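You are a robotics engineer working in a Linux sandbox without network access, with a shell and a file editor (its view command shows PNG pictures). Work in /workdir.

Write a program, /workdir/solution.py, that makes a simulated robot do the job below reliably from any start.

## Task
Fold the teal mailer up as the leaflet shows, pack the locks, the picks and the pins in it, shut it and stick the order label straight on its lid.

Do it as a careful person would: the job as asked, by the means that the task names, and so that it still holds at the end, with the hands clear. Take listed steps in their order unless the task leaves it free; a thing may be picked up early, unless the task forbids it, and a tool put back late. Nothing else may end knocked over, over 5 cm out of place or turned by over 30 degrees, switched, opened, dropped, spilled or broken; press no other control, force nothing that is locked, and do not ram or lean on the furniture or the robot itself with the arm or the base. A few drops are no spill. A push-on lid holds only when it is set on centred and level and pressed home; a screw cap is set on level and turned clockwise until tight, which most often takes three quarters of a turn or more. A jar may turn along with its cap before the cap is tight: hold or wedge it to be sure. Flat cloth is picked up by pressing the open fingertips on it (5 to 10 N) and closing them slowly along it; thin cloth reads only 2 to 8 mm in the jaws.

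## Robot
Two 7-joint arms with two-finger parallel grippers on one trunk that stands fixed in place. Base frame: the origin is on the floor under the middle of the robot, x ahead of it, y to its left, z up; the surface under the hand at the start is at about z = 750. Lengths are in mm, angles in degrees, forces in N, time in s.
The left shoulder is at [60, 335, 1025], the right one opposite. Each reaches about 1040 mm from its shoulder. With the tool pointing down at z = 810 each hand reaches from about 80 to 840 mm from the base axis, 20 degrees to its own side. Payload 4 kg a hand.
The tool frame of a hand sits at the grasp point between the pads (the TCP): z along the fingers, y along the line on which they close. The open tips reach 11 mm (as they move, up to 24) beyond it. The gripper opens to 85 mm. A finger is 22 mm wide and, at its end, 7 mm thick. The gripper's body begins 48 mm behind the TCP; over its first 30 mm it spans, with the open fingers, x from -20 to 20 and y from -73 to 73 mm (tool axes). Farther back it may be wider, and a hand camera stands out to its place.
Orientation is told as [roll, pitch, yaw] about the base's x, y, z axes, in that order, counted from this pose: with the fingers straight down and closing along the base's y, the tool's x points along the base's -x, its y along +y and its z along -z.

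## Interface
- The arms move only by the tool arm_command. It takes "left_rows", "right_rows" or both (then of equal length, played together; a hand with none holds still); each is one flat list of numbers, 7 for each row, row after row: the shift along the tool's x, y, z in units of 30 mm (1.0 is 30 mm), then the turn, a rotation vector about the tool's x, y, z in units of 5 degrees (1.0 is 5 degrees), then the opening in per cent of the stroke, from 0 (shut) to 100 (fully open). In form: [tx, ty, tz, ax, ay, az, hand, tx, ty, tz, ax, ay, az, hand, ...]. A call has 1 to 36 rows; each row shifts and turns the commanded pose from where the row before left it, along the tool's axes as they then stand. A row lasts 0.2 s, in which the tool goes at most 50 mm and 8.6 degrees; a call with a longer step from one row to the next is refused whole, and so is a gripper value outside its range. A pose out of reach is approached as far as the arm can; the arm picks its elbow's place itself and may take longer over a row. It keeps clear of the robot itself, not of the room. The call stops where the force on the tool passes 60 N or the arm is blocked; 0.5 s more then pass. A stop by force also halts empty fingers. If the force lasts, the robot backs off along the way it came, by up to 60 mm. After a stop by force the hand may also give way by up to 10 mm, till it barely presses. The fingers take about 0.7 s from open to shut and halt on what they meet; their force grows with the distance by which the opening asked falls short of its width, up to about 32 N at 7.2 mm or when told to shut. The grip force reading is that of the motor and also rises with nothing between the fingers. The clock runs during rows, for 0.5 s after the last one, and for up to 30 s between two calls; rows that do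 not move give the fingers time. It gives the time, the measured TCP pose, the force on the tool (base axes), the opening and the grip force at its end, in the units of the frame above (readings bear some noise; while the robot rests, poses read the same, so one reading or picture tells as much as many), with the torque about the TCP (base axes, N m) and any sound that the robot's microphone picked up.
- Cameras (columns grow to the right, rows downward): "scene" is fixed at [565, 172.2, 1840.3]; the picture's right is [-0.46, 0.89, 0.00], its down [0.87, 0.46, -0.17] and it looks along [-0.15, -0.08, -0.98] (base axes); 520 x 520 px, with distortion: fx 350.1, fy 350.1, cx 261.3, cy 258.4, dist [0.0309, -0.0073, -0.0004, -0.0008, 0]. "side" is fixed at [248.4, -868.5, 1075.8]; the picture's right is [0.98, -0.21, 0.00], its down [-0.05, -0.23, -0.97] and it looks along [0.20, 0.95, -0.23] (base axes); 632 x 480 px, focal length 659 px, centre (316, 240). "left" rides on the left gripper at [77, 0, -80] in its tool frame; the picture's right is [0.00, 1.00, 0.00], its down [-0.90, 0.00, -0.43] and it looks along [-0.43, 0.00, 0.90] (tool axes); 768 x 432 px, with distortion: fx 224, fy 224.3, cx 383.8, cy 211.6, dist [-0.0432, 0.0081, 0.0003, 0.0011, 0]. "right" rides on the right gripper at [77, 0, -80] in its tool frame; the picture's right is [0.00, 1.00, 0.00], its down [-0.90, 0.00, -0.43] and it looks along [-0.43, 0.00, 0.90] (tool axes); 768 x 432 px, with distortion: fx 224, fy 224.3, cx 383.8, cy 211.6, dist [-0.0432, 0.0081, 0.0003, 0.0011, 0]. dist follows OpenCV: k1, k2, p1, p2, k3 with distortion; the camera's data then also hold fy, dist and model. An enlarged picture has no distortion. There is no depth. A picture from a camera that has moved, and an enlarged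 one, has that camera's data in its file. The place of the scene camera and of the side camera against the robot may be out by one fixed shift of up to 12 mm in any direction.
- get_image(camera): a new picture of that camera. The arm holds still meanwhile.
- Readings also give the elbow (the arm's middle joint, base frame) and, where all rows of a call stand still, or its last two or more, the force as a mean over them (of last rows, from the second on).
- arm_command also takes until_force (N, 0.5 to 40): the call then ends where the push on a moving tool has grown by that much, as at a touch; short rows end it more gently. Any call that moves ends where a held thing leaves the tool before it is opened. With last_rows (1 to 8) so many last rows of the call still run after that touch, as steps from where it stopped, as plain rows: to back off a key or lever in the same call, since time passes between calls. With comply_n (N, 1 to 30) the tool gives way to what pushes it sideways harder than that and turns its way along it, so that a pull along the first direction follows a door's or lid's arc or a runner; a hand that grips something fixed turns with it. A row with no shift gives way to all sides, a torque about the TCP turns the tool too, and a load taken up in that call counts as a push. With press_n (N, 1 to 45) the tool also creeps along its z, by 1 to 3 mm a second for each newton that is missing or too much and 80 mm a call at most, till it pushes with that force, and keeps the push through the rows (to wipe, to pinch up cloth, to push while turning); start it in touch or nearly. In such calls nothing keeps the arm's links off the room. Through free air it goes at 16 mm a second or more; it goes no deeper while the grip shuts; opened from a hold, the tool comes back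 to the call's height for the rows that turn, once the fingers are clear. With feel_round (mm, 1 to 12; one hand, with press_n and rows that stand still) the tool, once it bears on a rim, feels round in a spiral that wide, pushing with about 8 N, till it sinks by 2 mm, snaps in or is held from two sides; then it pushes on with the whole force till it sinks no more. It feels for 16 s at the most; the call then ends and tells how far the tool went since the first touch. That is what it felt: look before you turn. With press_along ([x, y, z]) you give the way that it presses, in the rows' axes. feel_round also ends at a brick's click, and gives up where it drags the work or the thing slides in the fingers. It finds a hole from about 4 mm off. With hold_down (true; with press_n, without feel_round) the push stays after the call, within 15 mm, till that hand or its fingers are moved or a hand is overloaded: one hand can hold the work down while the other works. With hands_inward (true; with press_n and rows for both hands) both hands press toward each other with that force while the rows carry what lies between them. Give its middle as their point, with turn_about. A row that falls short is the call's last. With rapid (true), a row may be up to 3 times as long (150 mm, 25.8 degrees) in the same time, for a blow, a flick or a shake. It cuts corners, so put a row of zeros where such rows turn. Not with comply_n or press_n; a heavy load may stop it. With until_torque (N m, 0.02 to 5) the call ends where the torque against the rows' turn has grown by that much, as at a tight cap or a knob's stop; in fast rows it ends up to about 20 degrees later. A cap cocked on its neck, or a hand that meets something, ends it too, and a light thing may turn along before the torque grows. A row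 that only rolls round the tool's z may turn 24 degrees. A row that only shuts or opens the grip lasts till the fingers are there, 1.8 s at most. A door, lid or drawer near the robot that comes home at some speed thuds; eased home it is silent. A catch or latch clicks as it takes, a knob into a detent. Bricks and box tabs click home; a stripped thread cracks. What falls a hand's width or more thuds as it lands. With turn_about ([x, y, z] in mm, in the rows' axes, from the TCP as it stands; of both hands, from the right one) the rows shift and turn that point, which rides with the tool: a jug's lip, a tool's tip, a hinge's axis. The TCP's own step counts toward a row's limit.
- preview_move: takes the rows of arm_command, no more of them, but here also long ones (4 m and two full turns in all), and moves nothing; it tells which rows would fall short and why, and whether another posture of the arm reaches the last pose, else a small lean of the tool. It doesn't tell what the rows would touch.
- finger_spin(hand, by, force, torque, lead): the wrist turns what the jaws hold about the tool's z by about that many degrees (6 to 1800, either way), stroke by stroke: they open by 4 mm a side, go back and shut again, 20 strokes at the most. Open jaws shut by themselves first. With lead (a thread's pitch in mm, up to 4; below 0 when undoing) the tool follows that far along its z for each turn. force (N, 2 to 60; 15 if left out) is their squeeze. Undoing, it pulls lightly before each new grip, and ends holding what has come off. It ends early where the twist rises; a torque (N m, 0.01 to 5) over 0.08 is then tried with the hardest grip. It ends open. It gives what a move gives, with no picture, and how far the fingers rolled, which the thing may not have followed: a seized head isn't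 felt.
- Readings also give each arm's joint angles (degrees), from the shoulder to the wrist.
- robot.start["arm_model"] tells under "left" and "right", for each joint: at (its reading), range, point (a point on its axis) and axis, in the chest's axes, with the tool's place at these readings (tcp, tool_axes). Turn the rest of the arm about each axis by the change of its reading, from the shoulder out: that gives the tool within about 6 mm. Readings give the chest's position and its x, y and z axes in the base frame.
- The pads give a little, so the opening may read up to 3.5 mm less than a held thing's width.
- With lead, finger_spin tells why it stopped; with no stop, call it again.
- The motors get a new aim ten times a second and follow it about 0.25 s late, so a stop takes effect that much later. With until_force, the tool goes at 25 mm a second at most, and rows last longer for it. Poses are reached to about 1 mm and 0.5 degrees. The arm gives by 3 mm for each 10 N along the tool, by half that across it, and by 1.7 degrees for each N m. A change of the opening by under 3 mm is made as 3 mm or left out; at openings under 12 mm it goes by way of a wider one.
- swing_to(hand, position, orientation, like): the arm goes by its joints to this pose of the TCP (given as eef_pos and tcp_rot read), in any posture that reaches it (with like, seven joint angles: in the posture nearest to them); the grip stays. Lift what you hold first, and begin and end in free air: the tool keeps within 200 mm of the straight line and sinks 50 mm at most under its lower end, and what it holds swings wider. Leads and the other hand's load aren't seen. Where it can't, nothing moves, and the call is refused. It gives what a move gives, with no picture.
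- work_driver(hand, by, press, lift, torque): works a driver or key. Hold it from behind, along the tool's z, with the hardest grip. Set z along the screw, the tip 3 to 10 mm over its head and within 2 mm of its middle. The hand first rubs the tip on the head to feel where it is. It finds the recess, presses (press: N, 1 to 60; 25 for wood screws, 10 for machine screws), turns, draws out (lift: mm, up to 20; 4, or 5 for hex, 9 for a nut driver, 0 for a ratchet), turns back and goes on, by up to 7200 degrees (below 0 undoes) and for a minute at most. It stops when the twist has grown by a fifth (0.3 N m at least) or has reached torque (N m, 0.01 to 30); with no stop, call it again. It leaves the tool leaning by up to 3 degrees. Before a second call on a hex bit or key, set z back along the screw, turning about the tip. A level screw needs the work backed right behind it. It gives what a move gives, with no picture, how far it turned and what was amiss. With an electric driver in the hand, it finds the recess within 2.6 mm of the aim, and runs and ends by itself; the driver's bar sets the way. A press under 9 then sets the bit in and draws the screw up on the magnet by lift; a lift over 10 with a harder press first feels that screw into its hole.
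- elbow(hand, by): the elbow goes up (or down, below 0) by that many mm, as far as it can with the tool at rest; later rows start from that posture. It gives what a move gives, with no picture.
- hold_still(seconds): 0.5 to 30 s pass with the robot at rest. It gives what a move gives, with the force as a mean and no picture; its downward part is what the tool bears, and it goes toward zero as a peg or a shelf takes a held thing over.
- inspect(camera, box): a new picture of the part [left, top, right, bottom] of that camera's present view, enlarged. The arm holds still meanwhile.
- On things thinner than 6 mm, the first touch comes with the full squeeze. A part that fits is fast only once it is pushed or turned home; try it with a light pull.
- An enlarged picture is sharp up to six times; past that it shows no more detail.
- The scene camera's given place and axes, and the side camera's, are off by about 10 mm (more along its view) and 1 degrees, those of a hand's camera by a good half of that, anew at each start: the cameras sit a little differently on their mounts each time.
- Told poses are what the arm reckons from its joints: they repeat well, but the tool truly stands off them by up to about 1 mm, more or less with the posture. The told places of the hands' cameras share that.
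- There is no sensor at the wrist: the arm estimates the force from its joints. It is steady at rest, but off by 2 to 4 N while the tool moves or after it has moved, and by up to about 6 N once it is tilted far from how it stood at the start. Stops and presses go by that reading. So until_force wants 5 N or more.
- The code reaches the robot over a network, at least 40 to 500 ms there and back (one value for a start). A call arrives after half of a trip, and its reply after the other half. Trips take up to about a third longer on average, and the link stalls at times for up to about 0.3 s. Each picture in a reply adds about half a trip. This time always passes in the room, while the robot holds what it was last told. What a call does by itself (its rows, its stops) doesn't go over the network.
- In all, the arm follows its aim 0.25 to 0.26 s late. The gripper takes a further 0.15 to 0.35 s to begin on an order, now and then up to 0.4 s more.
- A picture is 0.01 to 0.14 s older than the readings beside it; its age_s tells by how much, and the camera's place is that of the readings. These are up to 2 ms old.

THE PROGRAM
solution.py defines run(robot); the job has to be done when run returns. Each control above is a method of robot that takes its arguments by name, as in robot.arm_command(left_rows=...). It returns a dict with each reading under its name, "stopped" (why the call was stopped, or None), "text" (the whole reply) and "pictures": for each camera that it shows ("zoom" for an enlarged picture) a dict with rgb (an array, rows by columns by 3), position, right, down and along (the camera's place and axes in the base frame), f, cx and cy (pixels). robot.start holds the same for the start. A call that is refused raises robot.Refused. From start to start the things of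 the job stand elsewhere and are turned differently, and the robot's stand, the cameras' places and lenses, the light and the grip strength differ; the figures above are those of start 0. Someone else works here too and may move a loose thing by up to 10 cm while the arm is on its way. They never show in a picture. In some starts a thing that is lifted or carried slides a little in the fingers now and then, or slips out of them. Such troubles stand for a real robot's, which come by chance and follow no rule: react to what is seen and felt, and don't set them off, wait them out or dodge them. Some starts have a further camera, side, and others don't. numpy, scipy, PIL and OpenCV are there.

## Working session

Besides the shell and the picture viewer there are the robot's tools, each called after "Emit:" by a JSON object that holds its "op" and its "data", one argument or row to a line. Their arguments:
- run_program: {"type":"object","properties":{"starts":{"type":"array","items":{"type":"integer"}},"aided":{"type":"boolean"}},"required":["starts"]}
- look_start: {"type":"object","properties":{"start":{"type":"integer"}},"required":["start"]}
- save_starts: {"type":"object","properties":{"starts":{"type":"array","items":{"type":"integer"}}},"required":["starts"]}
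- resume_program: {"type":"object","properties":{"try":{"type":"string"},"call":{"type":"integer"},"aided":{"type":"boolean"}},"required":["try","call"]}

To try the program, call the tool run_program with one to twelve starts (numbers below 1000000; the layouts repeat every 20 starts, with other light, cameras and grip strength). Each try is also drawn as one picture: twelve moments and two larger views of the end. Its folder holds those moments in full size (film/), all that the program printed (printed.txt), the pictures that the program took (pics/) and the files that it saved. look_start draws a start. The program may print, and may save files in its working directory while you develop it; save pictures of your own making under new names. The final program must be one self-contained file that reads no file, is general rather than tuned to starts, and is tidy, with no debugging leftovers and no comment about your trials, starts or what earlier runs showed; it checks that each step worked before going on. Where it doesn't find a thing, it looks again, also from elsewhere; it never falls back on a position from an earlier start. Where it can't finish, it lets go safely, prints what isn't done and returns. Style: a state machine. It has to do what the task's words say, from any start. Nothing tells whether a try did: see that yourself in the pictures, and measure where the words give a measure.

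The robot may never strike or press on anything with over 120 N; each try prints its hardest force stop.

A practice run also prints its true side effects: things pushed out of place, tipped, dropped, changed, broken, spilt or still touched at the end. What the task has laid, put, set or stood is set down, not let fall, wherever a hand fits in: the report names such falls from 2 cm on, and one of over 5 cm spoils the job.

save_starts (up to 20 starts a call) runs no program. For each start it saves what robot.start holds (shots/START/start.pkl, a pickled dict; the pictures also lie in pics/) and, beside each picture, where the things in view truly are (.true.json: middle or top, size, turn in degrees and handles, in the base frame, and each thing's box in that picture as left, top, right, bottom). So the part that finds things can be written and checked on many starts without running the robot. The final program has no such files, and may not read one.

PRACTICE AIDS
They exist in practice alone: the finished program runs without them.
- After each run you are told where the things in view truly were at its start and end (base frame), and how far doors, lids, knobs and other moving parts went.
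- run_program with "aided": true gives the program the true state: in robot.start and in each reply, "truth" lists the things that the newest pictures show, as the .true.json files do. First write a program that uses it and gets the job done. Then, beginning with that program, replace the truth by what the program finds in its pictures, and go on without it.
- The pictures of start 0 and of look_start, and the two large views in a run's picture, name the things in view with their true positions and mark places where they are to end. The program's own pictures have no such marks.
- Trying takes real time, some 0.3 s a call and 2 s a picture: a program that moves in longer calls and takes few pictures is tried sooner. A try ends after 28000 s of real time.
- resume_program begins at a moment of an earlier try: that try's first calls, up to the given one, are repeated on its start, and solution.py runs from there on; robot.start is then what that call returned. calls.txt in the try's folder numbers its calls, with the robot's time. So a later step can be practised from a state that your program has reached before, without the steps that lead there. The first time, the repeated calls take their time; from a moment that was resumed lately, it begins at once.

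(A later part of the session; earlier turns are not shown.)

```bash
cd /workdir; cat src/c_sight.py
```

```text
# ---------------------------------------------------------------- shapes

CARD = 2.7
HALF = CARD / 2
# A flat convex piece: its outline and, for a flap, its parent, a point of its crease and the way it points.
Panel = namedtuple("Panel", "outline parent crease outward", defaults=(None, None, None))


def mirrored(half):
    return half + [(-u, v) for u, v in reversed(half)]


def mailer_panels():
    """The die-cut blank as it lies flat."""
    panels = {
        "floor": Panel(mirrored([(88, -51.5), (88, 51.5)])),
        "front": Panel(mirrored([(85, -51.5), (85, -106.5)]), "floor", (0, -51.5), -V),
        "back": Panel(mirrored([(85, 51.5), (85, 107)]), "floor", (0, 51.5), V),
        "lid": Panel(mirrored([(77.5, 107), (77.5, 207)]), "back", (0, 107), V),
        "tuck": Panel(mirrored([(73, 207), (73, 234), (69, 246), (60, 254), (50, 256)]), "lid", (0, 207), V),
    }
    for side, name in HAND.items():
        def flap(outline, parent, crease):
            return Panel([(side * u, v) for u, v in outline], parent, (side * crease, 0), side * U)
        ear = [(85, 54.7), (85, 105), (108, 103.7), (133, 89), (133, 54.7)]
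        wing = [(77.5, 108.8), (93, 113.7), (110, 130.7), (123.5, 151.5), (123.5, 184.5), (77.5, 200.5)]
        panels[name + " front ear"] = flap([(u, -v) for u, v in ear], "front", 85)
        panels[name + " back ear"] = flap(ear, "back", 85)
        panels[name + " wing"] = flap(wing, "lid", 77.5)
        panels[name + " outer"] = flap([(88, -53.5), (88, 53.5), (143.4, 53.5), (143.4, -53.5)], "floor", 88)
        panels[name + " top"] = flap([(143.4, -49.3), (143.4, 49.3), (150, 49.3), (150, -49.3)], name + " outer", 143.4)
        panels[name + " inner"] = flap([(150, -49.2), (150, 49.2), (204, 46), (204, -46)], name + " top", 150)
    return panels


def block_panels(length, width, height):
    """The top of a block and its four sides, hung from the top's edges."""
    a, b = length / 2, width / 2
    panels = {"top": Panel(mirrored([(a, -b), (a, b)]))}
    for sign in (-1, 1):
        panels[f"end{sign}"] = Panel([(sign * u, v) for u, v in ((a, -b), (a, b), (a + height, b), (a + height, -b))],
                                     "top", (sign * a, 0), sign * U)
        panels[f"side{sign}"] = Panel(mirrored([(a, sign * b), (a, sign * (b + height))]), "top", (0, sign * b), sign * V)
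    return panels


class Thing:
    """Hinged panels of one colour. The state holds x, y, z, yaw, pitch and the angle of each flap."""

    def __init__(self, name, colour, panels, thickness=0.0, spacing=8.0, folded=0.0):
        self.name, self.colour, self.panels, self.thickness = name, colour, panels, thickness
        self.state = dict(x=0.0, y=0.0, z=BENCH_Z, yaw=0.0, pitch=0.0, **{key: folded for key in list(panels)[1:]})
        self.corners = {key: np.pad(np.array(panel.outline, float), ((0, 0), (0, 1))) for key, panel in panels.items()}
        self.rims = {key: self.rim(corners, spacing) for key, corners in self.corners.items()}

    @staticmethod
    def rim(corners, spacing):
        """Points along an outline, clear of its corners, with the direction of the edge and its outward normal."""
        samples = []
        for a, b in zip(corners, np.roll(corners, -1, 0)):
            length, along = np.linalg.norm(b - a), unit(b - a)
            normal = np.cross(along, W)
            normal *= np.sign(normal @ (a - corners.mean(0)))
            count = max(1, round((length - 8) / spacing))
            samples += [(a + along * (4 + (length - 8) * (i + 0.5) / count), along, normal) for i in range(count)]
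        return np.array(samples).transpose(1, 0, 2)

    @property
    def frame(self):
        return Frame(*(self.state[key] for key in ("x", "y", "z", "yaw")))

    @frame.setter
    def frame(self, frame):
        self.state.update(zip(("x", "y", "z", "yaw"), (*frame.origin, frame.yaw)))

    def placements(self, state):
        """Rotation and offset that take each panel from the flat drawing to the base frame."""
        placed = {}
        for key, panel in self.panels.items():
            if panel.parent is None:
                placed[key] = (turn(W, state["yaw"]) @ turn(V, state["pitch"]),
                               vec(state["x"], state["y"], state["z"] + self.thickness / 2))
            else:
                axes, offset = placed[panel.parent]
                fold, crease = turn(np.cross(panel.outward, W), state[key]), vec(*panel.crease, 0)
                placed[key] = axes @ fold, offset + axes @ (crease - fold @ crease)
        return placed

    def silhouette(self, view):
        """The rim points that the view shows against the background.

        Returns for each its panel, its place on that panel and the outward normal in the picture."""
        faces, found = [], []
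        for key, (axes, offset) in self.placements(self.state).items():
            middle = offset + axes @ self.corners[key].mean(0)
            face = W * math.copysign(self.thickness / 2, axes[:, 2] @ (view.position - middle))
            faces.append(view.ideal(offset + (self.corners[key] + face) @ axes.T))
            points, along, normals = self.rims[key]
            placed = offset + (points + face) @ axes.T
            outward = view.normals(view.ideal, placed, along @ axes.T, normals @ axes.T)
            found.append((np.full(len(points), key), points + face, view.ideal(placed) + 3 * outward,
                          view.normals(view.project, placed, along @ axes.T, normals @ axes.T), view.shows(placed)))
        keys, points, beyond, normals, keep = map(np.concatenate, zip(*found))
        for face in faces:
            edges, offsets = np.roll(face, -1, 0) - face, beyond[:, None] - face
            sides = edges[:, 0] * offsets[..., 1] - edges[:, 1] * offsets[..., 0]
            keep &= ~((sides > 0).all(1) | (sides < 0).all(1))
        return keys[keep], points[keep], normals[keep]

    def cover(self, view):
        """Which pixels of the view's half-size picture the thing covers."""
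        mask = np.zeros(view.evidence(self.colour).shape, np.uint8)
        for key, (axes, offset) in self.placements(self.state).items():
            corners = (view.ideal(offset + self.corners[key] @ axes.T) + view.centre) / 2
            cv2.fillConvexPoly(mask, np.round(np.clip(corners, -4000, 4000) * 8).astype(np.int32), 1, shift=3)
        return mask > 0

    def place(self, state, keys, points):
        placed = np.empty_like(points)
        for key, (axes, offset) in self.placements(state).items():
            mine = keys == key
            placed[mine] = offset + points[mine] @ axes.T
        return placed


# ---------------------------------------------------------------- sight

def colour_map(rgb, colour):
    """How strongly each pixel has the colour, whatever its brightness."""
    r, g, b = rgb.transpose(2, 0, 1)
    if colour == "bright":
        return np.log(rgb.mean(2) + 12) / 2.2
    excess = {"teal": lambda: np.minimum(g, b) - r - abs(g - b) / 2,
              "not teal": lambda: r + abs(g - b) / 2 - np.minimum(g, b),
              "red": lambda: r - np.maximum(g, b) - abs(g - b) / 2,
              "blue": lambda: 1.3 * (b - np.maximum(r, g)),
              "yellow": lambda: np.minimum(r, g) - b - abs(r - g) / 2}[colour]()
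    return excess / (rgb.max(2) + 25)


class View:
    """One picture, with its camera's place and the error of that camera's mount (shift, then turn)."""

    def __init__(self, picture, mount):
        self.rgb, self.mount, self.maps = np.asarray(picture["rgb"], np.float32), mount, {}
        self.position = vec(*picture["position"])
        self.axes = np.array([picture[key] for key in ("right", "down", "along")], float)
        self.focal = vec(picture["f"], picture.get("fy", picture["f"]))
        self.centre = vec(picture["cx"], picture["cy"]) - 0.5
        self.lens = picture.get("dist", [0.0] * 5)

    def ideal(self, points):
        """Pixel offsets from the centre as a lens without distortion would give them."""
        seen = ((points - self.position) @ self.axes.T - self.mount[:3]) @ spin(np.radians(self.mount[3:]))
        return self.focal * seen[..., :2] / np.maximum(seen[..., 2:], 1.0)

    def project(self, points):
        return self.distorted(self.ideal(points))

    def distorted(self, offsets):
        x, y = np.moveaxis(np.clip(offsets / self.focal, -3, 3), -1, 0)
        k1, k2, p1, p2, k3 = self.lens
        r2 = x * x + y * y
        radial = 1 + r2 * (k1 + r2 * (k2 + r2 * k3))
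        return self.centre + self.focal * np.stack([x * radial + 2 * p1 * x * y + p2 * (r2 + 2 * x * x),
                                                    y * radial + 2 * p2 * x * y + p1 * (r2 + 2 * y * y)], -1)

    def shows(self, points):
        pixels = self.project(points)
        inside = (pixels > 4).all(-1) & (pixels < vec(*self.rgb.shape[1::-1]) - 5).all(-1)
        return inside & (np.abs(self.ideal(points) / self.focal) < 2.2).all(-1)

    @staticmethod
    def normals(projection, points, along, outward):
        at = projection(points)
        normals = (projection(points + along) - at)[:, ::-1] * (1, -1)
        normals *= np.where(((projection(points + outward) - at) * normals).sum(1) < 0, -1, 1)[:, None]
        return normals / (np.linalg.norm(normals, axis=1, keepdims=True) + 1e-9)

    def sample(self, colour, pixels):
        if colour not in self.maps:
            self.maps[colour] = cv2.GaussianBlur(colour_map(self.rgb, colour), (0, 0), 0.7)
        flat = pixels.reshape(-1, 2).astype(np.float32)
        grid = np.pad(flat, ((0, -len(flat) % 1024), (0, 0))).reshape(-1, 1024, 2)
        values = cv2.remap(self.maps[colour], grid, None, cv2.INTER_LINEAR, borderMode=cv2.BORDER_REPLICATE)
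        return values.ravel()[:len(flat)].reshape(pixels.shape[:-1])

    def evidence(self, colour):
        """A half-size picture without distortion: +1 on the colour, -1 off it, 0 where it is too dark to tell."""
        if (colour, "evidence") not in self.maps:
            height, width = self.rgb.shape[:2]
            flat = np.stack(np.meshgrid(np.arange(0, width, 2), np.arange(0, height, 2)), -1) - self.centre
            pixels = self.distorted(flat)
            lit = self.sample("bright", pixels) > math.log(40) / 2.2
            self.maps[colour, "evidence"] = np.where(self.sample(colour, pixels) > 0.22, 1.0, -1.0 * lit)
        return self.maps[colour, "evidence"]

    def edges(self, colour, pixels, normals, reach):
        """Where the colour ends along each normal within so many pixels, and whether it does."""
        steps = np.arange(-reach - 2, reach + 2.1, 0.5)
        profile = self.sample(colour, pixels[:, None] + steps[:, None] * normals[:, None])
        fall = profile[:, :-6] - profile[:, 6:]
        best = fall[:, 1:-1].argmax(1) + 1
        before, peak, after = (fall[np.arange(len(fall)), best + k] for k in (-1, 0, 1))
        offset = steps[best + 3] + 0.25 * (before - after) / np.minimum(before - 2 * peak + after, -1e-6)
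        return pixels + offset[:, None] * normals, (peak > 0.16) & (peak >= before) & (peak >= after)


Match = namedtuple("Match", "view keys points normals targets")


class Sight:
    """Finds things by fitting their silhouettes to the edges in pictures."""

    def __init__(self, robot):
        self.robot = robot
        self.mounts = {camera: np.zeros(6) for camera in ("left", "right", "scene")}

    def view(self, camera, reply=None):
        reply = reply or self.robot.get_image(camera=camera)
        return View(reply["pictures"][camera], self.mounts[camera])

    @staticmethod
    def matches(thing, views, reach):
        """Pairs silhouette points with nearby edges; also tells how many points there were."""
        found, total = [], 0
        for view in views:
            keys, points, normals = thing.silhouette(view)
            if len(keys):
                targets, good = view.edges(thing.colour, view.project(thing.place(thing.state, keys, points)), normals, reach)
                found.append(Match(view, keys[good], points[good], normals[good], targets[good]))
                total += len(keys)
        return found, total

    @staticmethod
    def misses(thing, state, matches):
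        return np.concatenate([((m.view.project(thing.place(state, m.keys, m.points)) - m.targets) * m.normals).sum(1)
                               for m in matches] + [np.zeros(0)])

    def fit(self, thing, views, doubts, reaches=(6, 3, 2), cameras=()):
        """Adjusts the parts of the state named in doubts, and the mounts of the cameras, to the views.

        Returns the share of the silhouette that then lies on an edge."""
        names = list(doubts)
        start = np.concatenate([[thing.state[name] for name in names], [0.0], np.zeros(6 * len(cameras))])
        spread = np.concatenate([[doubts[name] for name in names], [0.4], np.tile([6, 6, 6, 0.7, 0.7, 0.7], len(cameras))])
        values = start.copy()
        for index, camera in enumerate(cameras):
            values[len(names) + 1 + 6 * index:][:6] = self.mounts[camera]

        def adopt(trial):
            thing.state.update(zip(names, map(float, trial)))
            for number, name in enumerate(cameras):
                self.mounts[name][:] = trial[len(names) + 1 + 6 * number:][:6]

        for reach in reaches:
            matches, _ = self.matches(thing, views, reach)

            def residuals(trial):
                adopt(trial)
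                miss = self.misses(thing, thing.state, matches) + trial[len(names)]
                softened = np.sign(miss) * np.sqrt(np.log1p((miss / (0.3 * reach)) ** 2)) * 0.3 * reach
                return np.concatenate([softened, (trial - start) / spread])

            values = least_squares(residuals, values, x_scale=spread, max_nfev=12).x
            adopt(values)
        matches, total = self.matches(thing, views, 2)
        return np.sum(np.abs(self.misses(thing, thing.state, matches) + values[len(names)]) < 1.2) / max(total, 1)

    @staticmethod
    def scan(thing, views, name, values, expected):
        """Sets one angle to the value at which the thing best covers its colour; in doubt, near the expected one."""
        def merit(value):
            thing.state[name] = value
            return sum(view.evidence(thing.colour)[thing.cover(view)].sum() for view in views) - 0.5 * abs(value - expected)
        thing.state[name] = float(max(values, key=merit))

    @staticmethod
    def search(thing, views, radius, turns, step, pivot=(0, 0, 0)):
        """Moves the thing to the shift and turn about the pivot at which most of its outline has an edge."""
        pivot = thing.frame.to_base(pivot)
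        span = np.arange(-radius, radius + 0.1, step)
        shifts = np.stack(np.meshgrid(span, span, [0.0]), -1).reshape(-1, 3)
        scores = np.zeros((len(turns), len(shifts)))
        for view in views:
            keys, points, normals = thing.silhouette(view)
            if not len(keys):
                continue
            pick = slice(None, None, len(keys) // 70 + 1)
            placed = thing.place(thing.state, keys[pick], points[pick])
            # The shift along the bench that moves each point outward in the picture.
            outward = np.stack([((view.project(placed + axis) - view.project(placed)) * normals[pick]).sum(1)
                                for axis in (U, V, np.zeros(3))], 1)
            outward *= step / (np.linalg.norm(outward, axis=1, keepdims=True) + 1e-9)
            for index, by in enumerate(turns):
                inner, outer = (view.sample(thing.colour, view.project(
                    pivot + (placed + way * outward - pivot) @ turn(W, by).T + shifts[:, None])) for way in (-1, 1))
                scores[index] += np.clip(inner - outer, -0.35, 0.35).mean(1)
        index, place = np.unravel_index(scores.argmax(), scores.shape)
        frame = thing.frame
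        thing.frame = Frame(*(pivot + turn(W, turns[index]) @ (frame.origin - pivot) + shifts[place]), frame.yaw + turns[index])

    @staticmethod
    def patches(views, colour, z):
        """A 4 mm grid of points on a level plane over the bench, and which of them a view shows in the colour."""
        grid = np.stack(np.meshgrid(np.arange(120, 900, 4), np.arange(-750, 900, 4), [z]), -1)[:, :, 0]
        seen = np.any([view.shows(grid) & (view.sample(colour, view.project(grid)) > 0.3) for view in views], 0)
        return grid, seen.astype(np.float32)

    def densest(self, views, colour, z):
        """The point of the bench around which the views show most of the colour."""
        grid, seen = self.patches(views, colour, z)
        return grid.reshape(-1, 3)[cv2.GaussianBlur(seen, (0, 0), 20).argmax()]

    def blobs(self, view, colour, z):
        """The middles of lone patches of the colour that have about the size of the goods, the likeliest first."""
        grid, seen = self.patches([view], colour, z)
        merit = cv2.GaussianBlur(seen, (0, 0), 3) - 1.5 * cv2.GaussianBlur(seen, (0, 0), 10)
        peaks = (merit > 0.12) & (merit == cv2.dilate(merit, np.ones((11, 11), np.uint8)))
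        return grid[peaks][np.argsort(-merit[peaks])][:4]
```

```bash
cd /workdir; cat src/d_job.py
```

```text
# ---------------------------------------------------------------- the job

AHEAD = -90.0  # yaw of a frame whose v axis points away from the robot
BLANK_MIDDLE = vec(0, 74, 0)
WALL_V, WALL_U, WALL_HEIGHT = 51.5, 85.3, 55.5
LABEL_TO_BLANK = vec(-322, 62, 0)  # from the label on its feeder to where the blank's middle has room all round
FEEDER_HEIGHT, BOARD_HEIGHT = 75.0, 9.0
# Colour, size and place (u) in the box of each of the goods.
GOODS = {"locks": ("blue", (58, 36, 16), -47), "picks": ("red", (56, 38, 16), 39), "pins": ("yellow", (60, 32, 16), -5)}
EASY_X = 440.0  # how far ahead of the robot both arms reach all round the mailer

# A hand's hold on the mailer and its way out (both in the base frame), and the angles that flaps then spring to.
Hold = namedtuple("Hold", "aim way_out springs")


def under(edge):
    """Where the fingertips go to carry a raised edge on their side."""
    return vec(edge[0], edge[1], max(edge[2] - 14, 4))


def resting(axes):
    """The height of the fingertips' middle when they rest on flat card."""
    return CARD + half_breadth(axes, W)


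class Worker:
    """What all steps share: the arms, the eyes and what is known of the mailer."""

    def __init__(self, robot):
        self.robot, self.arms, self.sight = robot, Arms(robot), Sight(robot)
        self.box = Thing("mailer", "teal", mailer_panels(), CARD)
        self.label = Thing("label", "bright", {"face": Panel(mirrored([(45, -33), (45, 33)]))}, spacing=4)
        self.goods = {name: Thing(name, colour, block_panels(*size), spacing=4, folded=-90.0)
                      for name, (colour, size, _) in GOODS.items()}
        self.holds, self.loads = {}, self.arms.loads
        self.attempt, self.place = 0, None

    def move(self, routes, step=MAX_SHIFT):
        self.arms.move(self.box.frame, routes, step)

    def fly(self, aims, height=110):
        self.arms.fly(self.box.frame, aims, height)

    def tip(self, side):
        return self.box.frame.to_local(self.arms.now(side).tip)

    def angle(self, flap):
        return self.box.state[flap]

    def keep(self, side, aim, way_out, **springs):
        frame = self.box.frame
        self.holds[side] = Hold(frame.aim_to_base(aim), [frame.aim_to_base(step) for step in way_out], springs)

    def held(self, side):
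        return self.box.frame.aim_to_local(self.holds[side].aim)

    def let_go(self, side):
        if side in self.holds:
            hold = self.holds.pop(side)
            self.box.state.update(hold.springs)
            self.arms.move(BASE, {side: hold.way_out}, 20)

    def check_grip(self, side, what, low=1.0, high=7.0):
        if not low < self.arms.reading(side, "opening") < high:
            raise Setback(f"the fingers do not hold the {what}")

    def sound(self, side, aim):
        """Lowers the fingertips to a little under the bench's level and returns the height that they get to."""
        self.move({side: [shifted(aim, -6 * W)]}, 4)
        return self.tip(side)[2]

    def look(self, height=150):
        """Pictures from the free hands, which go up beside the mailer for that."""
        stances = {side: Aim(vec(165 * side, -40, height), leaning(35 * side, 0, -side * U), STROKE)
                   for side in HAND if side not in self.holds and side not in self.loads}
        self.arms.fly(Frame(*self.box.frame.origin, AHEAD), stances, height)
        return [self.sight.view(HAND[side]) for side in stances]

    def observe(self, expected=None):
        """Finds the mailer anew, and the angles of the flaps that should now stand about as expected."""
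        box, expected = self.box, expected or {}
        box.state.update(expected)
        bent = {flap: 4 for flap in list(box.panels)[1:] if abs(box.state[flap]) > 3}
        doubts = {"x": 5, "y": 5, "yaw": 3, **bent, **dict.fromkeys(expected, 8)}
        before, views = dict(box.state), self.look()
        for radius, swing in ((0, 0), (30, 20), (130, 48)):
            box.state.update(before)
            if radius:
                self.sight.search(box, views, radius, np.arange(-swing, swing + 1, 4), 3 + radius / 40)
            for flap, angle in [*expected.items()] * 2:
                self.sight.scan(box, views, flap, np.arange(min(angle - 30, 0), max(angle + 50, 100), 5), angle)
            if self.sight.fit(box, views, doubts, (8, 4, 2)) > 0.45:
                return
        box.state.update(before)
        raise Setback("the mailer is not in sight")

    def check(self, flap, low, high):
        if not low <= self.angle(flap) <= high:
            raise Setback(f"the {flap} flap stands at {self.angle(flap):.0f} degrees")


class Finder(Worker):
    """Finding the blank and the label, and putting the blank where it can be worked on."""

    def find_blank(self):
        """Fits the flat blank to views from several sides, which also shows how the cameras sit on the hands."""
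        pictures = self.robot.start if self.attempt == 0 else self.robot.get_image(camera="scene")
        views = [self.sight.view(camera, pictures) for camera in self.sight.mounts if camera in pictures["pictures"]]
        middle = Frame(*self.sight.densest(views, "teal", BENCH_Z), AHEAD)
        self.arms.unwind(320)
        views = []
        for u, v, w, lean, camera in ((150, 0, 240 + 30 * self.attempt, 0, V), (130, -30, 140, 0, U), (150, -30, 120, 35, -U)):
            self.arms.fly(middle, {side: Aim(vec(u * side, v, w), leaning(lean * side, 0, camera * (side, 1, 1)), STROKE)
                                   for side in HAND}, w)
            views += [self.sight.view(hand) for hand in HAND.values()]
        self.box.frame = Frame(*self.sight.densest(views[:2], "teal", BENCH_Z), AHEAD).moved(-45 * V)
        turns = np.arange(-48, 49, 4) if self.attempt == 0 else np.arange(-180, 180, 4)
        self.sight.search(self.box, views[:2], 70, turns, 7, 45 * V)
        if self.sight.fit(self.box, views, {"x": 20, "y": 20, "yaw": 10}, (12, 6, 3, 2), HAND.values()) < 0.55:
            raise Setback("the blank is not in sight")

    def find_label(self):
        """Looks for the label on its feeder, to the right of the blank."""
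        middle = Frame(*self.box.frame.to_base(BLANK_MIDDLE), AHEAD)
        self.label.frame = middle.moved(FEEDER_HEIGHT * W - LABEL_TO_BLANK + 30 * U)
        self.locate_label(90 + 50 * self.attempt)
        self.place = Frame(*self.label.frame.origin[:2], BENCH_Z, self.label.frame.yaw).moved(LABEL_TO_BLANK - BLANK_MIDDLE)

    def locate_label(self, radius):
        frame, views = self.label.frame, []
        for u, lean in ((-20, 10), (110, 45)):
            self.arms.fly(frame, {RIGHT: Aim(vec(u + 50, 10, 30 + radius / 2), leaning(lean, 0, -U), STROKE)}, 150)
            views.append(self.sight.view("right"))
        self.sight.search(self.label, views, radius, np.arange(-9, 10, 3), 3)
        if self.sight.fit(self.label, views, {"x": 5, "y": 5, "z": 0.5, "yaw": 4}) < 0.5:
            self.label.frame = frame
            raise Setback("the label is not in sight")

    def drag_to(self, goal):
        """Drags the blank to the goal with two fingers pressed on it."""
        upright = leaning(0, 0, V)
        finger = aims_with(upright)
        for _ in range(5):
            self.observe()
            start = self.box.frame
            shift = start.to_local(goal.to_base(BLANK_MIDDLE)) - BLANK_MIDDLE
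            twist = wrap(goal.yaw - start.yaw)
            if np.linalg.norm(shift) < 6 and abs(twist) < 2:
                return
            self.fly({side: finger(110 * side, 30, 20) for side in HAND}, 60)
            pressed = {side: finger(110 * side, 30, resting(upright), 0, 0, -10) for side in HAND}
            self.move({side: [pressed[side]] for side in HAND}, 6)
            frames = [start.moved(BLANK_MIDDLE + shift * t, twist * t).moved(-BLANK_MIDDLE) for t in np.linspace(0, 1, 7)]
            self.arms.move(BASE, {side: [frame.aim_to_base(pressed[side]) for frame in frames] for side in HAND}, 8)
            self.box.frame = frames[-1]
            self.move({side: [finger(110 * side, 30, 30)] for side in HAND}, 15)
        raise Setback("the blank does not follow the fingers")

    def square_up(self):
        """Brings the blank to its working place, where a fingertip before it has either bench or free air under it."""
        nearer = np.clip(self.place.origin[0] - EASY_X, 0, 55)
        self.drag_to(self.place.moved(-nearer * V))
        if nearer < 40:
            finger = aims_with(leaning(0, 1, -V))
            self.fly({RIGHT: finger(22, -124, 20)})
            beyond_edge = self.sound(RIGHT, finger(22, -124, 0)) < -3.8
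            self.move({RIGHT: [finger(22, -124, 20)]})
            if beyond_edge:
                self.drag_to(self.box.frame.moved(-20 * V))
```

```bash
cd /workdir; cat src/e_fold.py
```

```text
class Folder(Finder):
    """Folding the blank up into an open box."""

    def lift_edge(self, side, axes, touch, inward, force, holder):
        """Jams the fingertips against a flap's cut edge and rises with it, while the other hand holds the blank.

        touch(angle) is the fingertips' place when the flap stands at that angle. Let go,
        the flap stays up a little; the fingers end on the bench, ready to get under it."""
        force *= 1 + 0.15 * self.attempt
        braced = {-side: [pushing(holder, holder.push - force * inward)]}
        offset = W * self.sound(side, Aim(touch(0) - 6 * inward, axes))
        for _ in range(4):
            self.move({side: [Aim(touch(0) + offset, axes, 0, force * inward - 3 * W)], **braced}, 4)
            miss = (self.tip(side) - touch(0) - offset) @ inward
            offset += miss * inward
            if abs(miss) < 0.6 or offset @ inward > 7:
                break
        if offset @ inward < 7:  # otherwise the flap is up already
            self.move({side: [Aim(touch(angle) + offset, axes, 0,
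                                  force * inward + W * ramp(angle, (0, -3), (3, force / 4), (20, 0), (45, -3)))
                              for angle in range(0, 46, 3)], **braced}, 4)
        outside = touch(0) - 10 * inward
        self.move({side: [Aim(outside + W * max(self.tip(side)[2], 3), axes), Aim(outside + 3 * W, axes)], -side: [holder]}, 12)

    def fold_front(self):
        """Raises the front wall and bends it well over, so that it springs back to upright."""
        flat, upright = leaning(-40, 0, -U), leaning(0, 1, -V)
        holder, finger, low = aims_with(flat), aims_with(upright), resting(flat)

        def touch(angle):
            return vec(22, -WALL_V - 11 - 55 * cos(angle) - HALF * sin(angle), 53 * sin(angle))

        def behind(angle):
            if angle <= 90:
                return finger(*under(touch(angle)))
            force = ramp(angle, (134, 4), (144, 14))
            return finger(22, -WALL_V - 11 - HALF * sin(angle) - 42 * cos(angle), HALF - HALF * cos(angle) + 42 * sin(angle),
                          0, force * sin(angle), force * cos(angle))

        self.fly({LEFT: holder(30, -5, 25), RIGHT: finger(22, -124, 20)})
        self.move({LEFT: [holder(30, -5, low, 0, 0, -38)]}, 8)
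        self.lift_edge(RIGHT, upright, touch, V, 21, holder(30, -5, low, 0, 0, -38))
        self.move({LEFT: [holder(30, -5, 20), holder(0, 32, 20)]}, 20)
        self.move({LEFT: [holder(0, 32, low), holder(0, 32, low, 0, -3, -30)]}, 10)
        self.move({RIGHT: [behind(angle) for angle in (*range(15, 136, 8), 138, 141, 144, 147, 150, 152)]}, 10)
        self.arms.wait(5 + 3 * self.attempt)
        self.move({RIGHT: [behind(angle) for angle in range(142, 64, -15)] + [finger(22, -110, 90)]}, 20)
        self.move({LEFT: [holder(0, 32, 20), holder(-100, 32, 150)]})
        self.observe({"front": 88, "left front ear": -28, "right front ear": -28})
        self.check("front", 78, 110)

    def hold_floor(self):
        """Presses the floor to the bench with the right hand."""
        if RIGHT not in self.holds:
            axes = leaning(10, 0, U)
            aim = Aim(vec(-15, -1, resting(axes)), axes)
            self.fly({RIGHT: shifted(aim, 15 * W)})
            self.keep(RIGHT, pushing(aim, -30 * W), [shifted(aim, 20 * W), shifted(aim, vec(60, -10, 130))])
            self.move({RIGHT: [self.held(RIGHT)]}, 8)

    def crease_lid(self):
        """Lifts the lid by its left wing and pushes it upright, which leaves it standing open enough to be gripped."""
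        outward = unit([-0.33, 0.944, 0])
        upright = leaning(*-outward[:2], outward)

        def touch(angle):
            return vec(-97, 107 + 87.3 * cos(angle) + HALF * sin(angle), 85 * sin(angle)) + 11 * outward

        def behind(angle):
            return Aim(under(touch(angle)), leaning(-ramp(angle, (25, 0), (70, 20)), 0, outward))

        self.hold_floor()
        self.fly({LEFT: Aim(touch(0) + 7 * outward + 15 * W, upright)})
        self.lift_edge(LEFT, upright, touch, -outward, 13, self.held(RIGHT))
        self.move({LEFT: [behind(angle) for angle in range(0, 105, 8)]}, 12)
        self.move({LEFT: [behind(80), behind(60), shifted(behind(50), vec(-20, 20, 80))]}, 25)
        self.observe({"lid": 45})
        self.check("lid", 25, 80)

    @staticmethod
    def on_lid(wall, lean, up=58.0, gap=0.0, push=(0, 0, 0)):
        """The left hand's grip on the lid's edge, for a back wall at that angle and a lid leaning back by `lean`."""
        tilt = turn(U, -lean)
        hinge = vec(0, WALL_V + WALL_HEIGHT * cos(wall), HALF + WALL_HEIGHT * sin(wall))
        return Aim(hinge + tilt @ (-68, 0, up), tilt @ leaning(-45, 0, U), gap, vec(*push))

    def grip_lid(self, wall):
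        """Gathers the lid upright in the closing jaws, presses it on its hinge and returns how far up it they are."""
        seen = self.on_lid(self.angle("back"), 90 - self.angle("back") - self.angle("lid")).tip + (-10, -3, 3)
        last = self.on_lid(wall, 0)

        def closing(share, gap):
            return self.on_lid(wall, wall / 2 * (1 - share), gap=gap)._replace(tip=seen + share * (last.tip - seen))

        self.fly({LEFT: drawn_back(shifted(closing(0, STROKE), -35 * U), 60)})
        self.move({LEFT: [closing(0, STROKE)]})
        self.move({LEFT: [closing(0.5, 55), closing(0.9, 23), closing(1, 14), last, last, last]}, 18)
        self.move({LEFT: [pushing(last, -20 * W)]}, 4)
        self.check_grip(LEFT, "lid")
        return 58 + self.tip(LEFT)[2] - last.tip[2]

    def keep_lid(self, lean, up):
        """Holds the back wall upright by the lid, which leans back out of the other hand's way."""
        slack = partial(self.on_lid, 72, 52, up)
        self.keep(LEFT, self.on_lid(88, lean, up, push=(0, -1, -16)),
                  [self.on_lid(88, lean, up), slack(), slack(34), slack(60), shifted(slack(60), -80 * U)], back=70, lid=-30)
        self.box.state.update(back=88, lid=2 - lean)
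        self.move({LEFT: [self.held(LEFT)]}, 12)

    def hold_lid(self):
        if LEFT not in self.holds:
            self.hold_front()
            self.keep_lid(40, self.grip_lid(88))
        self.let_go(RIGHT)

    def fold_back(self):
        """Grips the lid and uses it as a handle to raise the back wall and bend it well over."""
        def raising(wall):
            return self.on_lid(wall, ramp(wall, (first, 0), (first + 30, 0), (max(90, first + 40), 25), (135, 28)), up, push=(
                0, ramp(wall, (0, 0), (70, -3), (90, -4), (135, 2)), ramp(wall, (45, 1), (70, -8), (90, -18), (135, -15))))

        self.hold_floor()
        first = 0 if self.angle("back") < 25 else 88
        up = self.grip_lid(first)
        self.move({LEFT: [raising(wall) for wall in range(first + 2, 93, 9)]}, 10)
        self.let_go(RIGHT)
        self.move({LEFT: [raising(wall) for wall in (100, 110, 117, 123, 129, 133)]}, 10)
        self.arms.wait(3 + 2 * self.attempt)
        self.move({LEFT: [self.on_lid(wall, lean, up, push=(0, 0, -16)) for wall, lean in ((120, 34), (105, 42))]}, 10)
        self.keep_lid(52, up)
        self.observe({"back": 88})
        self.check("back", 78, 118)

    def pinch(self, side, aim, way_in, down):
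        """Comes down over a wall with open jaws, shuts them on it and keeps it pressed to the bench."""
        spread = aim._replace(gap=38)
        self.fly({side: shifted(spread, way_in)})
        self.move({side: [spread]}, 25)
        self.keep(side, pushing(aim, -down * W), [aim, regapped(aim, 38), shifted(spread, way_in)])
        self.move({side: [aim._replace(gap=21), aim, aim, aim, self.held(side)]}, 7)
        self.check_grip(side, "wall", high=13)

    def hold_front(self):
        if RIGHT not in self.holds:
            self.pinch(RIGHT, Aim(vec(45, -WALL_V, 20), leaning(12, 0, U)), vec(20, -4, 90), 4)
            self.box.state["front"] = 90

    def fold_ear(self, side, end):
        """Sweeps one ear of the front (end -1) or back (end +1) wall inward, far past square."""
        wall, lean, first = ("back", 40, 0) if end > 0 else ("front", 20, -25)
        axes = leaning(lean * side, 0, -end * side * U)
        up = vec(0, end * cos(self.angle(wall)), sin(self.angle(wall)))
        inward, outward = end * np.cross(U, up), side * U
        root = vec(85 * side, WALL_V * end, HALF) + up * (5 + 11 * sin(lean))

        def behind(angle):
            away = outward * sin(angle) - inward * cos(angle)
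            tip = root + 33 * (outward * cos(angle) + inward * sin(angle)) + away * (HALF + half_breadth(axes, away))
            return Aim(vec(*tip[:2], max(tip[2], 6 + 11 * sin(lean))), axes)

        start = shifted(behind(first), vec(4 * side, 16 * end, 0))
        clear = shifted(start, vec(4 * side, 14 * min(end, 0), 0))
        self.fly({side: drawn_back(clear, 110)})
        self.move({side: [clear, start]})
        self.move({side: [behind(angle) for angle in np.linspace(first, 158, 14)]}, 14)
        self.arms.wait(3 + 2 * self.attempt)
        self.move({side: [behind(angle) for angle in (137, 116, 95, 75)] + [drawn_back(behind(75), 60)]}, 20)

    def fold_ears(self, side):
        """Folds both ears of a side in, while the other hand holds the box."""
        if side == RIGHT:
            self.hold_lid()
        else:
            self.hold_front()
            self.let_go(LEFT)
            self.observe({"back": 70, "lid": -30})
        for end, ear in ((1, HAND[side] + " back ear"), (-1, HAND[side] + " front ear")):
            if self.angle(ear) < 70:
                self.fold_ear(side, end)
                self.observe({ear: 86})
                self.check(ear, 70, 135)

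    def raise_side(self, side):
        """Lifts a side flap's end, then grips it and pulls the outer wall upright; it springs back part way."""
        outer, top, inner = (f"{HAND[side]} {part}" for part in ("outer", "top", "inner"))
        if side == LEFT:
            self.hold_front()
        else:
            self.hold_lid()
            self.observe()
        upright = leaning(-side, 0, -side * U)
        finger = aims_with(upright)

        def touch(angle):
            return vec(side * (158 + 57 * cos(angle) + HALF * sin(angle)), -25, 55 * sin(angle))

        def grip(u, w, gap=0):
            return Aim(vec(side * u, -12, w), leaning(0, 0, V), gap)

        def raising(wall, gap=0):
            return grip(88 + WALL_HEIGHT * cos(wall) + ramp(wall, (0, 4.6), (90, 0)), 26.5 + WALL_HEIGHT * sin(wall), gap)

        if self.angle(outer) < 25:
            self.fly({side: finger(221 * side, -25, 15)})
            self.lift_edge(side, upright, touch, -side * U, 8, pushing(self.held(-side), -14 * W))
            self.move({side: [finger(*under(touch(angle))) for angle in range(0, 97, 12)]}, 14)
            self.move({side: [finger(205 * side, -25, 42), finger(205 * side, -25, 80)]})
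            self.fly({side: grip(175, 80, 64)}, 80)
            self.move({side: [grip(175, 26, 64)]})
            self.move({side: [grip(160, 26, 38), grip(149, 26, 13), *[grip(148, 26)] * 3]}, 8)
            self.check_grip(side, "side flap")
            self.move({side: [raising(wall) for wall in range(10, 91, 10)]}, 11)
            self.move({side: [raising(70), raising(60, 42), raising(55, 60), grip(125, 115, 60)]}, 25)
            self.observe({outer: 42, top: 15, inner: 10})
        self.check(outer, 25, 80)

    @staticmethod
    def slanting(side, lean):
        """Axes that lean out to the side, and a little away from the robot so that the wrist stays bent."""
        return leaning(side * lean, max(lean, 0) / 3, V)

    def iron_side(self, side):
        """Bends a side flap over close to the wall's top and presses on that, so that both creases there give."""
        def finger(u, w, lean, inward=0, down=0):
            return Aim(vec(side * u, -12, w), self.slanting(side, lean), 0, vec(-side * inward, 0, -down))

        self.fly({side: finger(190, 55, 25)}, 125)
        if self.angle(HAND[side] + " inner") < 45:
            raising, bending = ((150, 48), (115, 62), (97, 68)), ((90, 69, 22, 3, 3), (86, 66, 22, 4, 7))
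        else:  # the flap is bent over already, and has to be caught lower down
            raising, bending = ((150, 32), (115, 46), (97, 56)), ((94, 63, 25), (88, 63, 22, 3, 5))
        self.move({side: [finger(u, w, 25) for u, w in raising]}, 14)
        self.move({side: [finger(*key) for key in (*bending, (86, 62, 20, 5, 15), (86, 60, 14, 4, 23), (86, 59, 2, 2, 29),
                                                   (86, 58, -10, 0, 31))]}, 3)
        self.arms.wait(2)
        self.move({side: [finger(82, 62, -10), finger(95, 75, 0), finger(150, 120, 15)]}, 15)

    def lock_side(self, side):
        """Squeezes the doubled wall, strokes its tab down into the floor's slot and presses it home from above."""
        def astride(w, gap, force=0):
            return Aim(vec(side * WALL_U, -12, w), leaning(0, 0, V), gap, -force * W)

        self.move({side: [astride(15, 15), regapped(astride(15, 15), 7.5)]})
        self.move({side: [astride(9, 7.5, 20)]}, 3)
        low = astride(self.tip(side)[2], 7.5)
        self.move({side: [low, regapped(low, 38)]})
        self.move({side: [astride(80, 38), regapped(astride(80, 38), 0), astride(66, 0)]})
        self.move({side: [astride(58, 0, 30)]}, 4)
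        self.move({side: [astride(90, 0)]})

    def roll_side(self, side):
        """Rolls a side flap over the ears and locks it. The jaws stay near the fold, so that both its creases bend."""
        outer, top, inner = (f"{HAND[side]} {part}" for part in ("outer", "top", "inner"))
        if side == RIGHT:
            self.hold_lid()
        else:
            self.pinch(RIGHT, Aim(vec(WALL_U, -12, 28), leaning(0, 0, V)), 60 * W, 8)
            self.observe()

        def jaws(lean, gap, u, w):
            """Open jaws whose outer pad ends at u, w."""
            return Aim(vec(side * (u - gap / 2 * cos(lean)), -12, w + gap / 2 * sin(lean)), self.slanting(side, lean), gap)

        self.iron_side(side)
        self.fly({side: jaws(30, 45, 215, 100)}, 120)
        self.move({side: [jaws(30, 45, 205, 50)]})
        self.move({side: [jaws(*key) for key in ((30, 45, 150, 48), (30, 45, 120, 47), (30, 45, 92, 46), (20, 42, 91, 40),
                                                 (10, 40, 91, 34), (0, 38, 91, 28), (0, 32, 91, 14), (0, 23, 92, 14), (0, 15, 91, 15))]}, 9)
        self.lock_side(side)
        self.let_go(-side)
        self.box.state.update({"back": 89, "front": 89, top: 90, inner: 90})
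        self.observe({outer: 90, "lid": -30})
        if self.angle(outer) < 80:
            self.box.state.update({top: 45, inner: 55})
            raise Setback(f"the {HAND[side]} wall did not lock")

    def make_room(self):
        """Slides the box away from the leaflet's stand, and from the robot if it is too near for the lid."""
        wanted = self.place.moved(vec(-50, np.clip(EASY_X - 30 - self.place.origin[0], -55, 55), 0))
        shift = self.box.frame.to_local(wanted.origin)
        if np.linalg.norm(shift) > 15:
            grip = Aim(vec(WALL_U, -12, 28), leaning(0, 0, V))
            self.pinch(RIGHT, grip, 60 * W, 0)
            self.move({RIGHT: [grip, shifted(grip, shift)]}, 10)
            self.box.frame = self.box.frame.moved(shift)
            del self.holds[RIGHT]
            self.move({RIGHT: [regapped(grip, 38), shifted(regapped(grip, 38), 60 * W)]})
            self.observe()
```

```bash
cd /workdir; cat src/g_shut.py src/z_run.py
```

```text
class Closer(Packer):
    """Creasing the lid's flaps and shutting the lid with all three inside the box."""

    HINGE = vec(0, 52.5, 56.8)
    PUSH_AT = 65.0  # how far from its hinge a finger pushes the lid shut

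    def by_lid(self, u, ahead, up, axes, gap=0.0):
        """An aim so far in front of the upright lid and so far above its hinge."""
        return Aim(self.HINGE + (u, -ahead, up), axes, gap)

    def take_lid(self):
        """Holds the lid upright in the left hand."""
        if LEFT not in self.holds:
            self.observe({"lid": self.angle("lid")})
            lean = 1 - self.angle("lid")
            grip, halfway, upright = (shifted(self.on_lid(89, lean * share, 48), 9 * U) for share in (1, 0.5, 0))
            self.fly({LEFT: drawn_back(regapped(grip, STROKE), 90)})
            self.move({LEFT: [regapped(grip, STROKE), grip, halfway, upright]})
            self.check_grip(LEFT, "lid")
            self.keep(LEFT, upright, [regapped(upright, 50), drawn_back(regapped(upright, 50), 75)], lid=-20)
            self.box.state["lid"] = 1

    def crease_tuck(self):
        """Bends the tuck far forward, close by the hand that holds the lid so as not to twist it."""
        axes = leaning(25, 0, V)

        def behind(angle):
            return self.by_lid(-15, 32 * sin(angle) - HALF * cos(angle) + ramp(angle, (70, -11), (110, 11)),
                               100 + 32 * cos(angle) + HALF * sin(angle) + ramp(angle, (0, 0), (70, 3)), axes)

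        self.take_lid()
        self.fly({RIGHT: self.by_lid(-15, -30, 132, axes)}, 230)
        self.move({RIGHT: [behind(angle) for angle in np.linspace(0, 145, 12)]}, 12)
        self.arms.wait(2 + 2 * self.attempt)
        self.move({RIGHT: [behind(130), behind(110), behind(90), self.by_lid(10, 30, 170, axes),
                           self.by_lid(130, 30, 170, axes)]}, 25)
        self.observe({"tuck": 75})
        self.check("tuck", 55, 110)

    def by_wing(self, side, ahead, out, gap=0.0):
        """Jaws that come from the side, their front pad so far ahead of the lid and so far out from the wing's crease."""
        return self.by_lid(side * (83.5 + out), ahead - gap / 2, 46 + 0.3 * max(out, 0), leaning(55 * side, 0, -side * U), gap)

    def double_wing(self, side):
        """Pushes a wing forward, slides narrowing jaws over it and the lid, and stays shut on the two."""
        at = partial(self.by_wing, side)
        self.move({side: [at(*key) for key in ((-9, 28), (8, 28), (22, 20), (32, 8), (32, -4), (28, -14))]}, 12)
        self.move({side: [at(28, -4), at(28, 36), *[at(30, 36, 54)] * 3]}, 20)
        self.move({side: [at(*key) for key in ((30, 12, 50), (29, 0, 44), (26, -14, 36), (19, -24, 26), (14, -30, 16.5),
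                                               (14, -30, 16.5))]}, 10)
        way_out = [at(*key) for key in ((14, -30, 18), (14, -30, 18), (18, -26, 24), (22, -15, 32), (24, 0, 38), (24, 20, 40),
                                        (24, 70, 40), (0, 130, 40))]
        self.keep(side, self.by_lid(53 * side, HALF, 46, way_out[0].axes), way_out, **{HAND[side] + " wing": 100})
        self.move({side: [self.held(side)] * 4})
        self.check_grip(side, "lid with its wing", 4.2, 14)
        self.box.state[HAND[side] + " wing"] = 170

    def crease_wings(self):
        """Each hand in turn holds the lid while the other creases a wing; the right hand keeps hold of it."""
        self.take_lid()
        self.fly({RIGHT: self.by_wing(RIGHT, -30, 90)})
        self.move({RIGHT: [self.by_wing(RIGHT, -25, 28)]})
        self.double_wing(RIGHT)
        self.let_go(LEFT)
        self.move({LEFT: [*[self.by_wing(LEFT, -45, 70)] * 3, self.by_wing(LEFT, -45, 28)]})
        self.double_wing(LEFT)
        self.let_go(LEFT)
        self.box.state["lid"] = 1
        self.observe()

    def hold_wall(self):
        """Presses on top of the left wall, outside the lid's way."""
        aim = Aim(vec(-91.8, -10, 56.9), leaning(-22, 0, -U))
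        self.fly({LEFT: shifted(aim, 10 * W)})
        self.keep(LEFT, pushing(aim, -30 * W), [shifted(aim, 10 * W), shifted(aim, vec(-70, 0, 80))])
        self.move({LEFT: [self.held(LEFT)]}, 7)

    def fork(self, opening, lean, gap):
        """Open jaws whose rear pad ends on the lid, which stands open by that angle; `lean` is toward the robot."""
        ahead, up = self.lid_point(opening) + gap / 2 * vec(cos(lean), -sin(lean))
        return self.by_lid(10, ahead, up, leaning(0, -lean, U), gap)

    def lid_point(self, opening):
        return self.PUSH_AT * vec(cos(opening), sin(opening)) + HALF * vec(-sin(opening), cos(opening))

    def tucking(self, opening, tuck, lever=24):
        """The fork whose front pad, so far from the tuck's crease, also holds the tuck bent to that angle."""
        slope = opening - tuck
        span = (100 * vec(cos(opening), sin(opening)) + lever * vec(cos(slope), sin(slope))
                + HALF * vec(-sin(slope), cos(slope)) - self.lid_point(opening))
        return self.fork(opening, -bearing(span), np.linalg.norm(span))

    def shut_lid(self):
        """One finger pushes the lid down while the other steers the tuck in behind the front wall."""
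        self.hold_wall()
        self.let_go(RIGHT)
        if self.angle("lid") < 20:
            first, astride = 115, self.by_lid(10, 40 - STROKE / 2, self.PUSH_AT, leaning(0, 0, U), STROKE)
        else:
            first = max(90 - self.angle("lid"), 35)
            astride = self.fork(first + 5, 0, STROKE)
        self.fly({RIGHT: astride}, 210)
        self.move({RIGHT: [self.fork(opening, 0, STROKE) for opening in np.linspace(first, 35, 9)]}, 12)
        self.move({RIGHT: [self.fork(35, 0, 70), *(self.tucking(*key) for key in (
            (35, 80), (35, 97), (35, 114), (35, 114), (28, 114), (19, 112), (14, 107, 18), (9, 102, 12)))]}, 5)
        self.move({RIGHT: [self.fork(*key) for key in ((8, 11, 42), (7, 9, 47), (6, 7, 52), (4, 5, 57), (2, 5, 57))]}, 4)
        self.move({RIGHT: [pushing(self.fork(0, 5, 57), -12 * W)]}, 2)
        self.arms.wait(1 + 3 * self.attempt)
        self.move({RIGHT: [shifted(self.fork(0, 5, 57), 9 * W)]}, 2)
        self.move({RIGHT: [shifted(self.fork(0, 5, 57), 80 * W)]}, 20)
        self.let_go(LEFT)
        self.observe({"lid": 91, "tuck": 90, "left wing": 90, "right wing": 90})
        self.check("lid", 78, 105)


class Job(Labeller):
    """The state machine: each state does one step and checks it; a setback repeats it or an earlier one."""

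    ATTEMPTS = 4

    def __init__(self, robot):
        super().__init__(robot)
        self.states = {
            "find the blank": self.find_blank,
            "find the label": self.find_label,
            "square the blank up": self.square_up,
            "fold the front wall": self.fold_front,
            "crease the lid": self.crease_lid,
            "fold the back wall": self.fold_back,
            "fold the right ears": partial(self.fold_ears, RIGHT),
            "fold the left ears": partial(self.fold_ears, LEFT),
            "raise the left side": partial(self.raise_side, LEFT),
            "raise the right side": partial(self.raise_side, RIGHT),
            "roll the right side": partial(self.roll_side, RIGHT),
            "roll the left side": partial(self.roll_side, LEFT),
            "make room": self.make_room,
            **{f"pack the {name}": partial(self.pack, name) for name in GOODS},
            "crease the tuck": self.crease_tuck,
            "crease the wings": self.crease_wings,
            "shut the lid": self.shut_lid,
            "fetch the label": self.fetch_label,
            "lay the label": self.lay_label,
            "press the label down": self.press_label,
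        }
        self.state = next(iter(self.states))

    def put_back(self, side):
        """Sets a carried thing down where it was taken."""
        aim = self.loads.pop(side)
        self.arms.fly(BASE, {side: aim}, 100)
        self.arms.move(BASE, {side: [regapped(aim, aim.gap + 20), drawn_back(regapped(aim, aim.gap + 20), 70)]}, 20)

    def free_hands(self, for_good=False):
        """Takes both hands off the mailer without dragging it along; only the label stays in the hand for another go."""
        self.arms.wait(1)
        if not self.carries():
            self.loads.pop(LEFT, None)
        for side in sorted(HAND, key=lambda side: side in self.holds):
            try:
                if side in self.holds:
                    self.let_go(side)
                elif side not in self.loads:
                    now = self.arms.now(side)
                    grips = now.gap > self.arms.poses[side].gap + 1
                    loose = regapped(now, min(now.gap + 25, STROKE)) if grips else now
                    self.arms.move(BASE, {side: [loose, drawn_back(loose, 70 * (now.tip[2] < BENCH_Z + 140))]}, 20)
                elif side == LEFT or for_good:
                    self.put_back(side)
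            except (Setback, self.robot.Refused) as trouble:
                print(f"While freeing the {HAND[side]} hand: {trouble}")

    def recover(self):
        self.free_hands()
        if self.place is not None:
            self.observe({flap: self.angle(flap) for flap in list(self.box.panels)[1:]})

    def run(self):
        order, setbacks, troubled = [*self.states, None], Counter(), False
        while self.state and setbacks[self.state] < self.ATTEMPTS:
            self.attempt = setbacks[self.state]
            try:
                if troubled:
                    self.recover()
                self.states[self.state]()
                self.state, troubled = order[order.index(self.state) + 1], False
            except (Setback, self.robot.Refused) as trouble:
                print(f"Setback in '{self.state}': {trouble}")
                redo = getattr(trouble, "redo", None) or self.state
                setbacks.update({self.state, redo})
                self.state, troubled = redo, True
        if self.state:
            self.free_hands(for_good=True)
            print("Not done:", ", ".join(order[order.index(self.state):-1]))
        else:
            print("The mailer is folded, packed, shut and labelled.")


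def run(robot):
    Job(robot).run()
```

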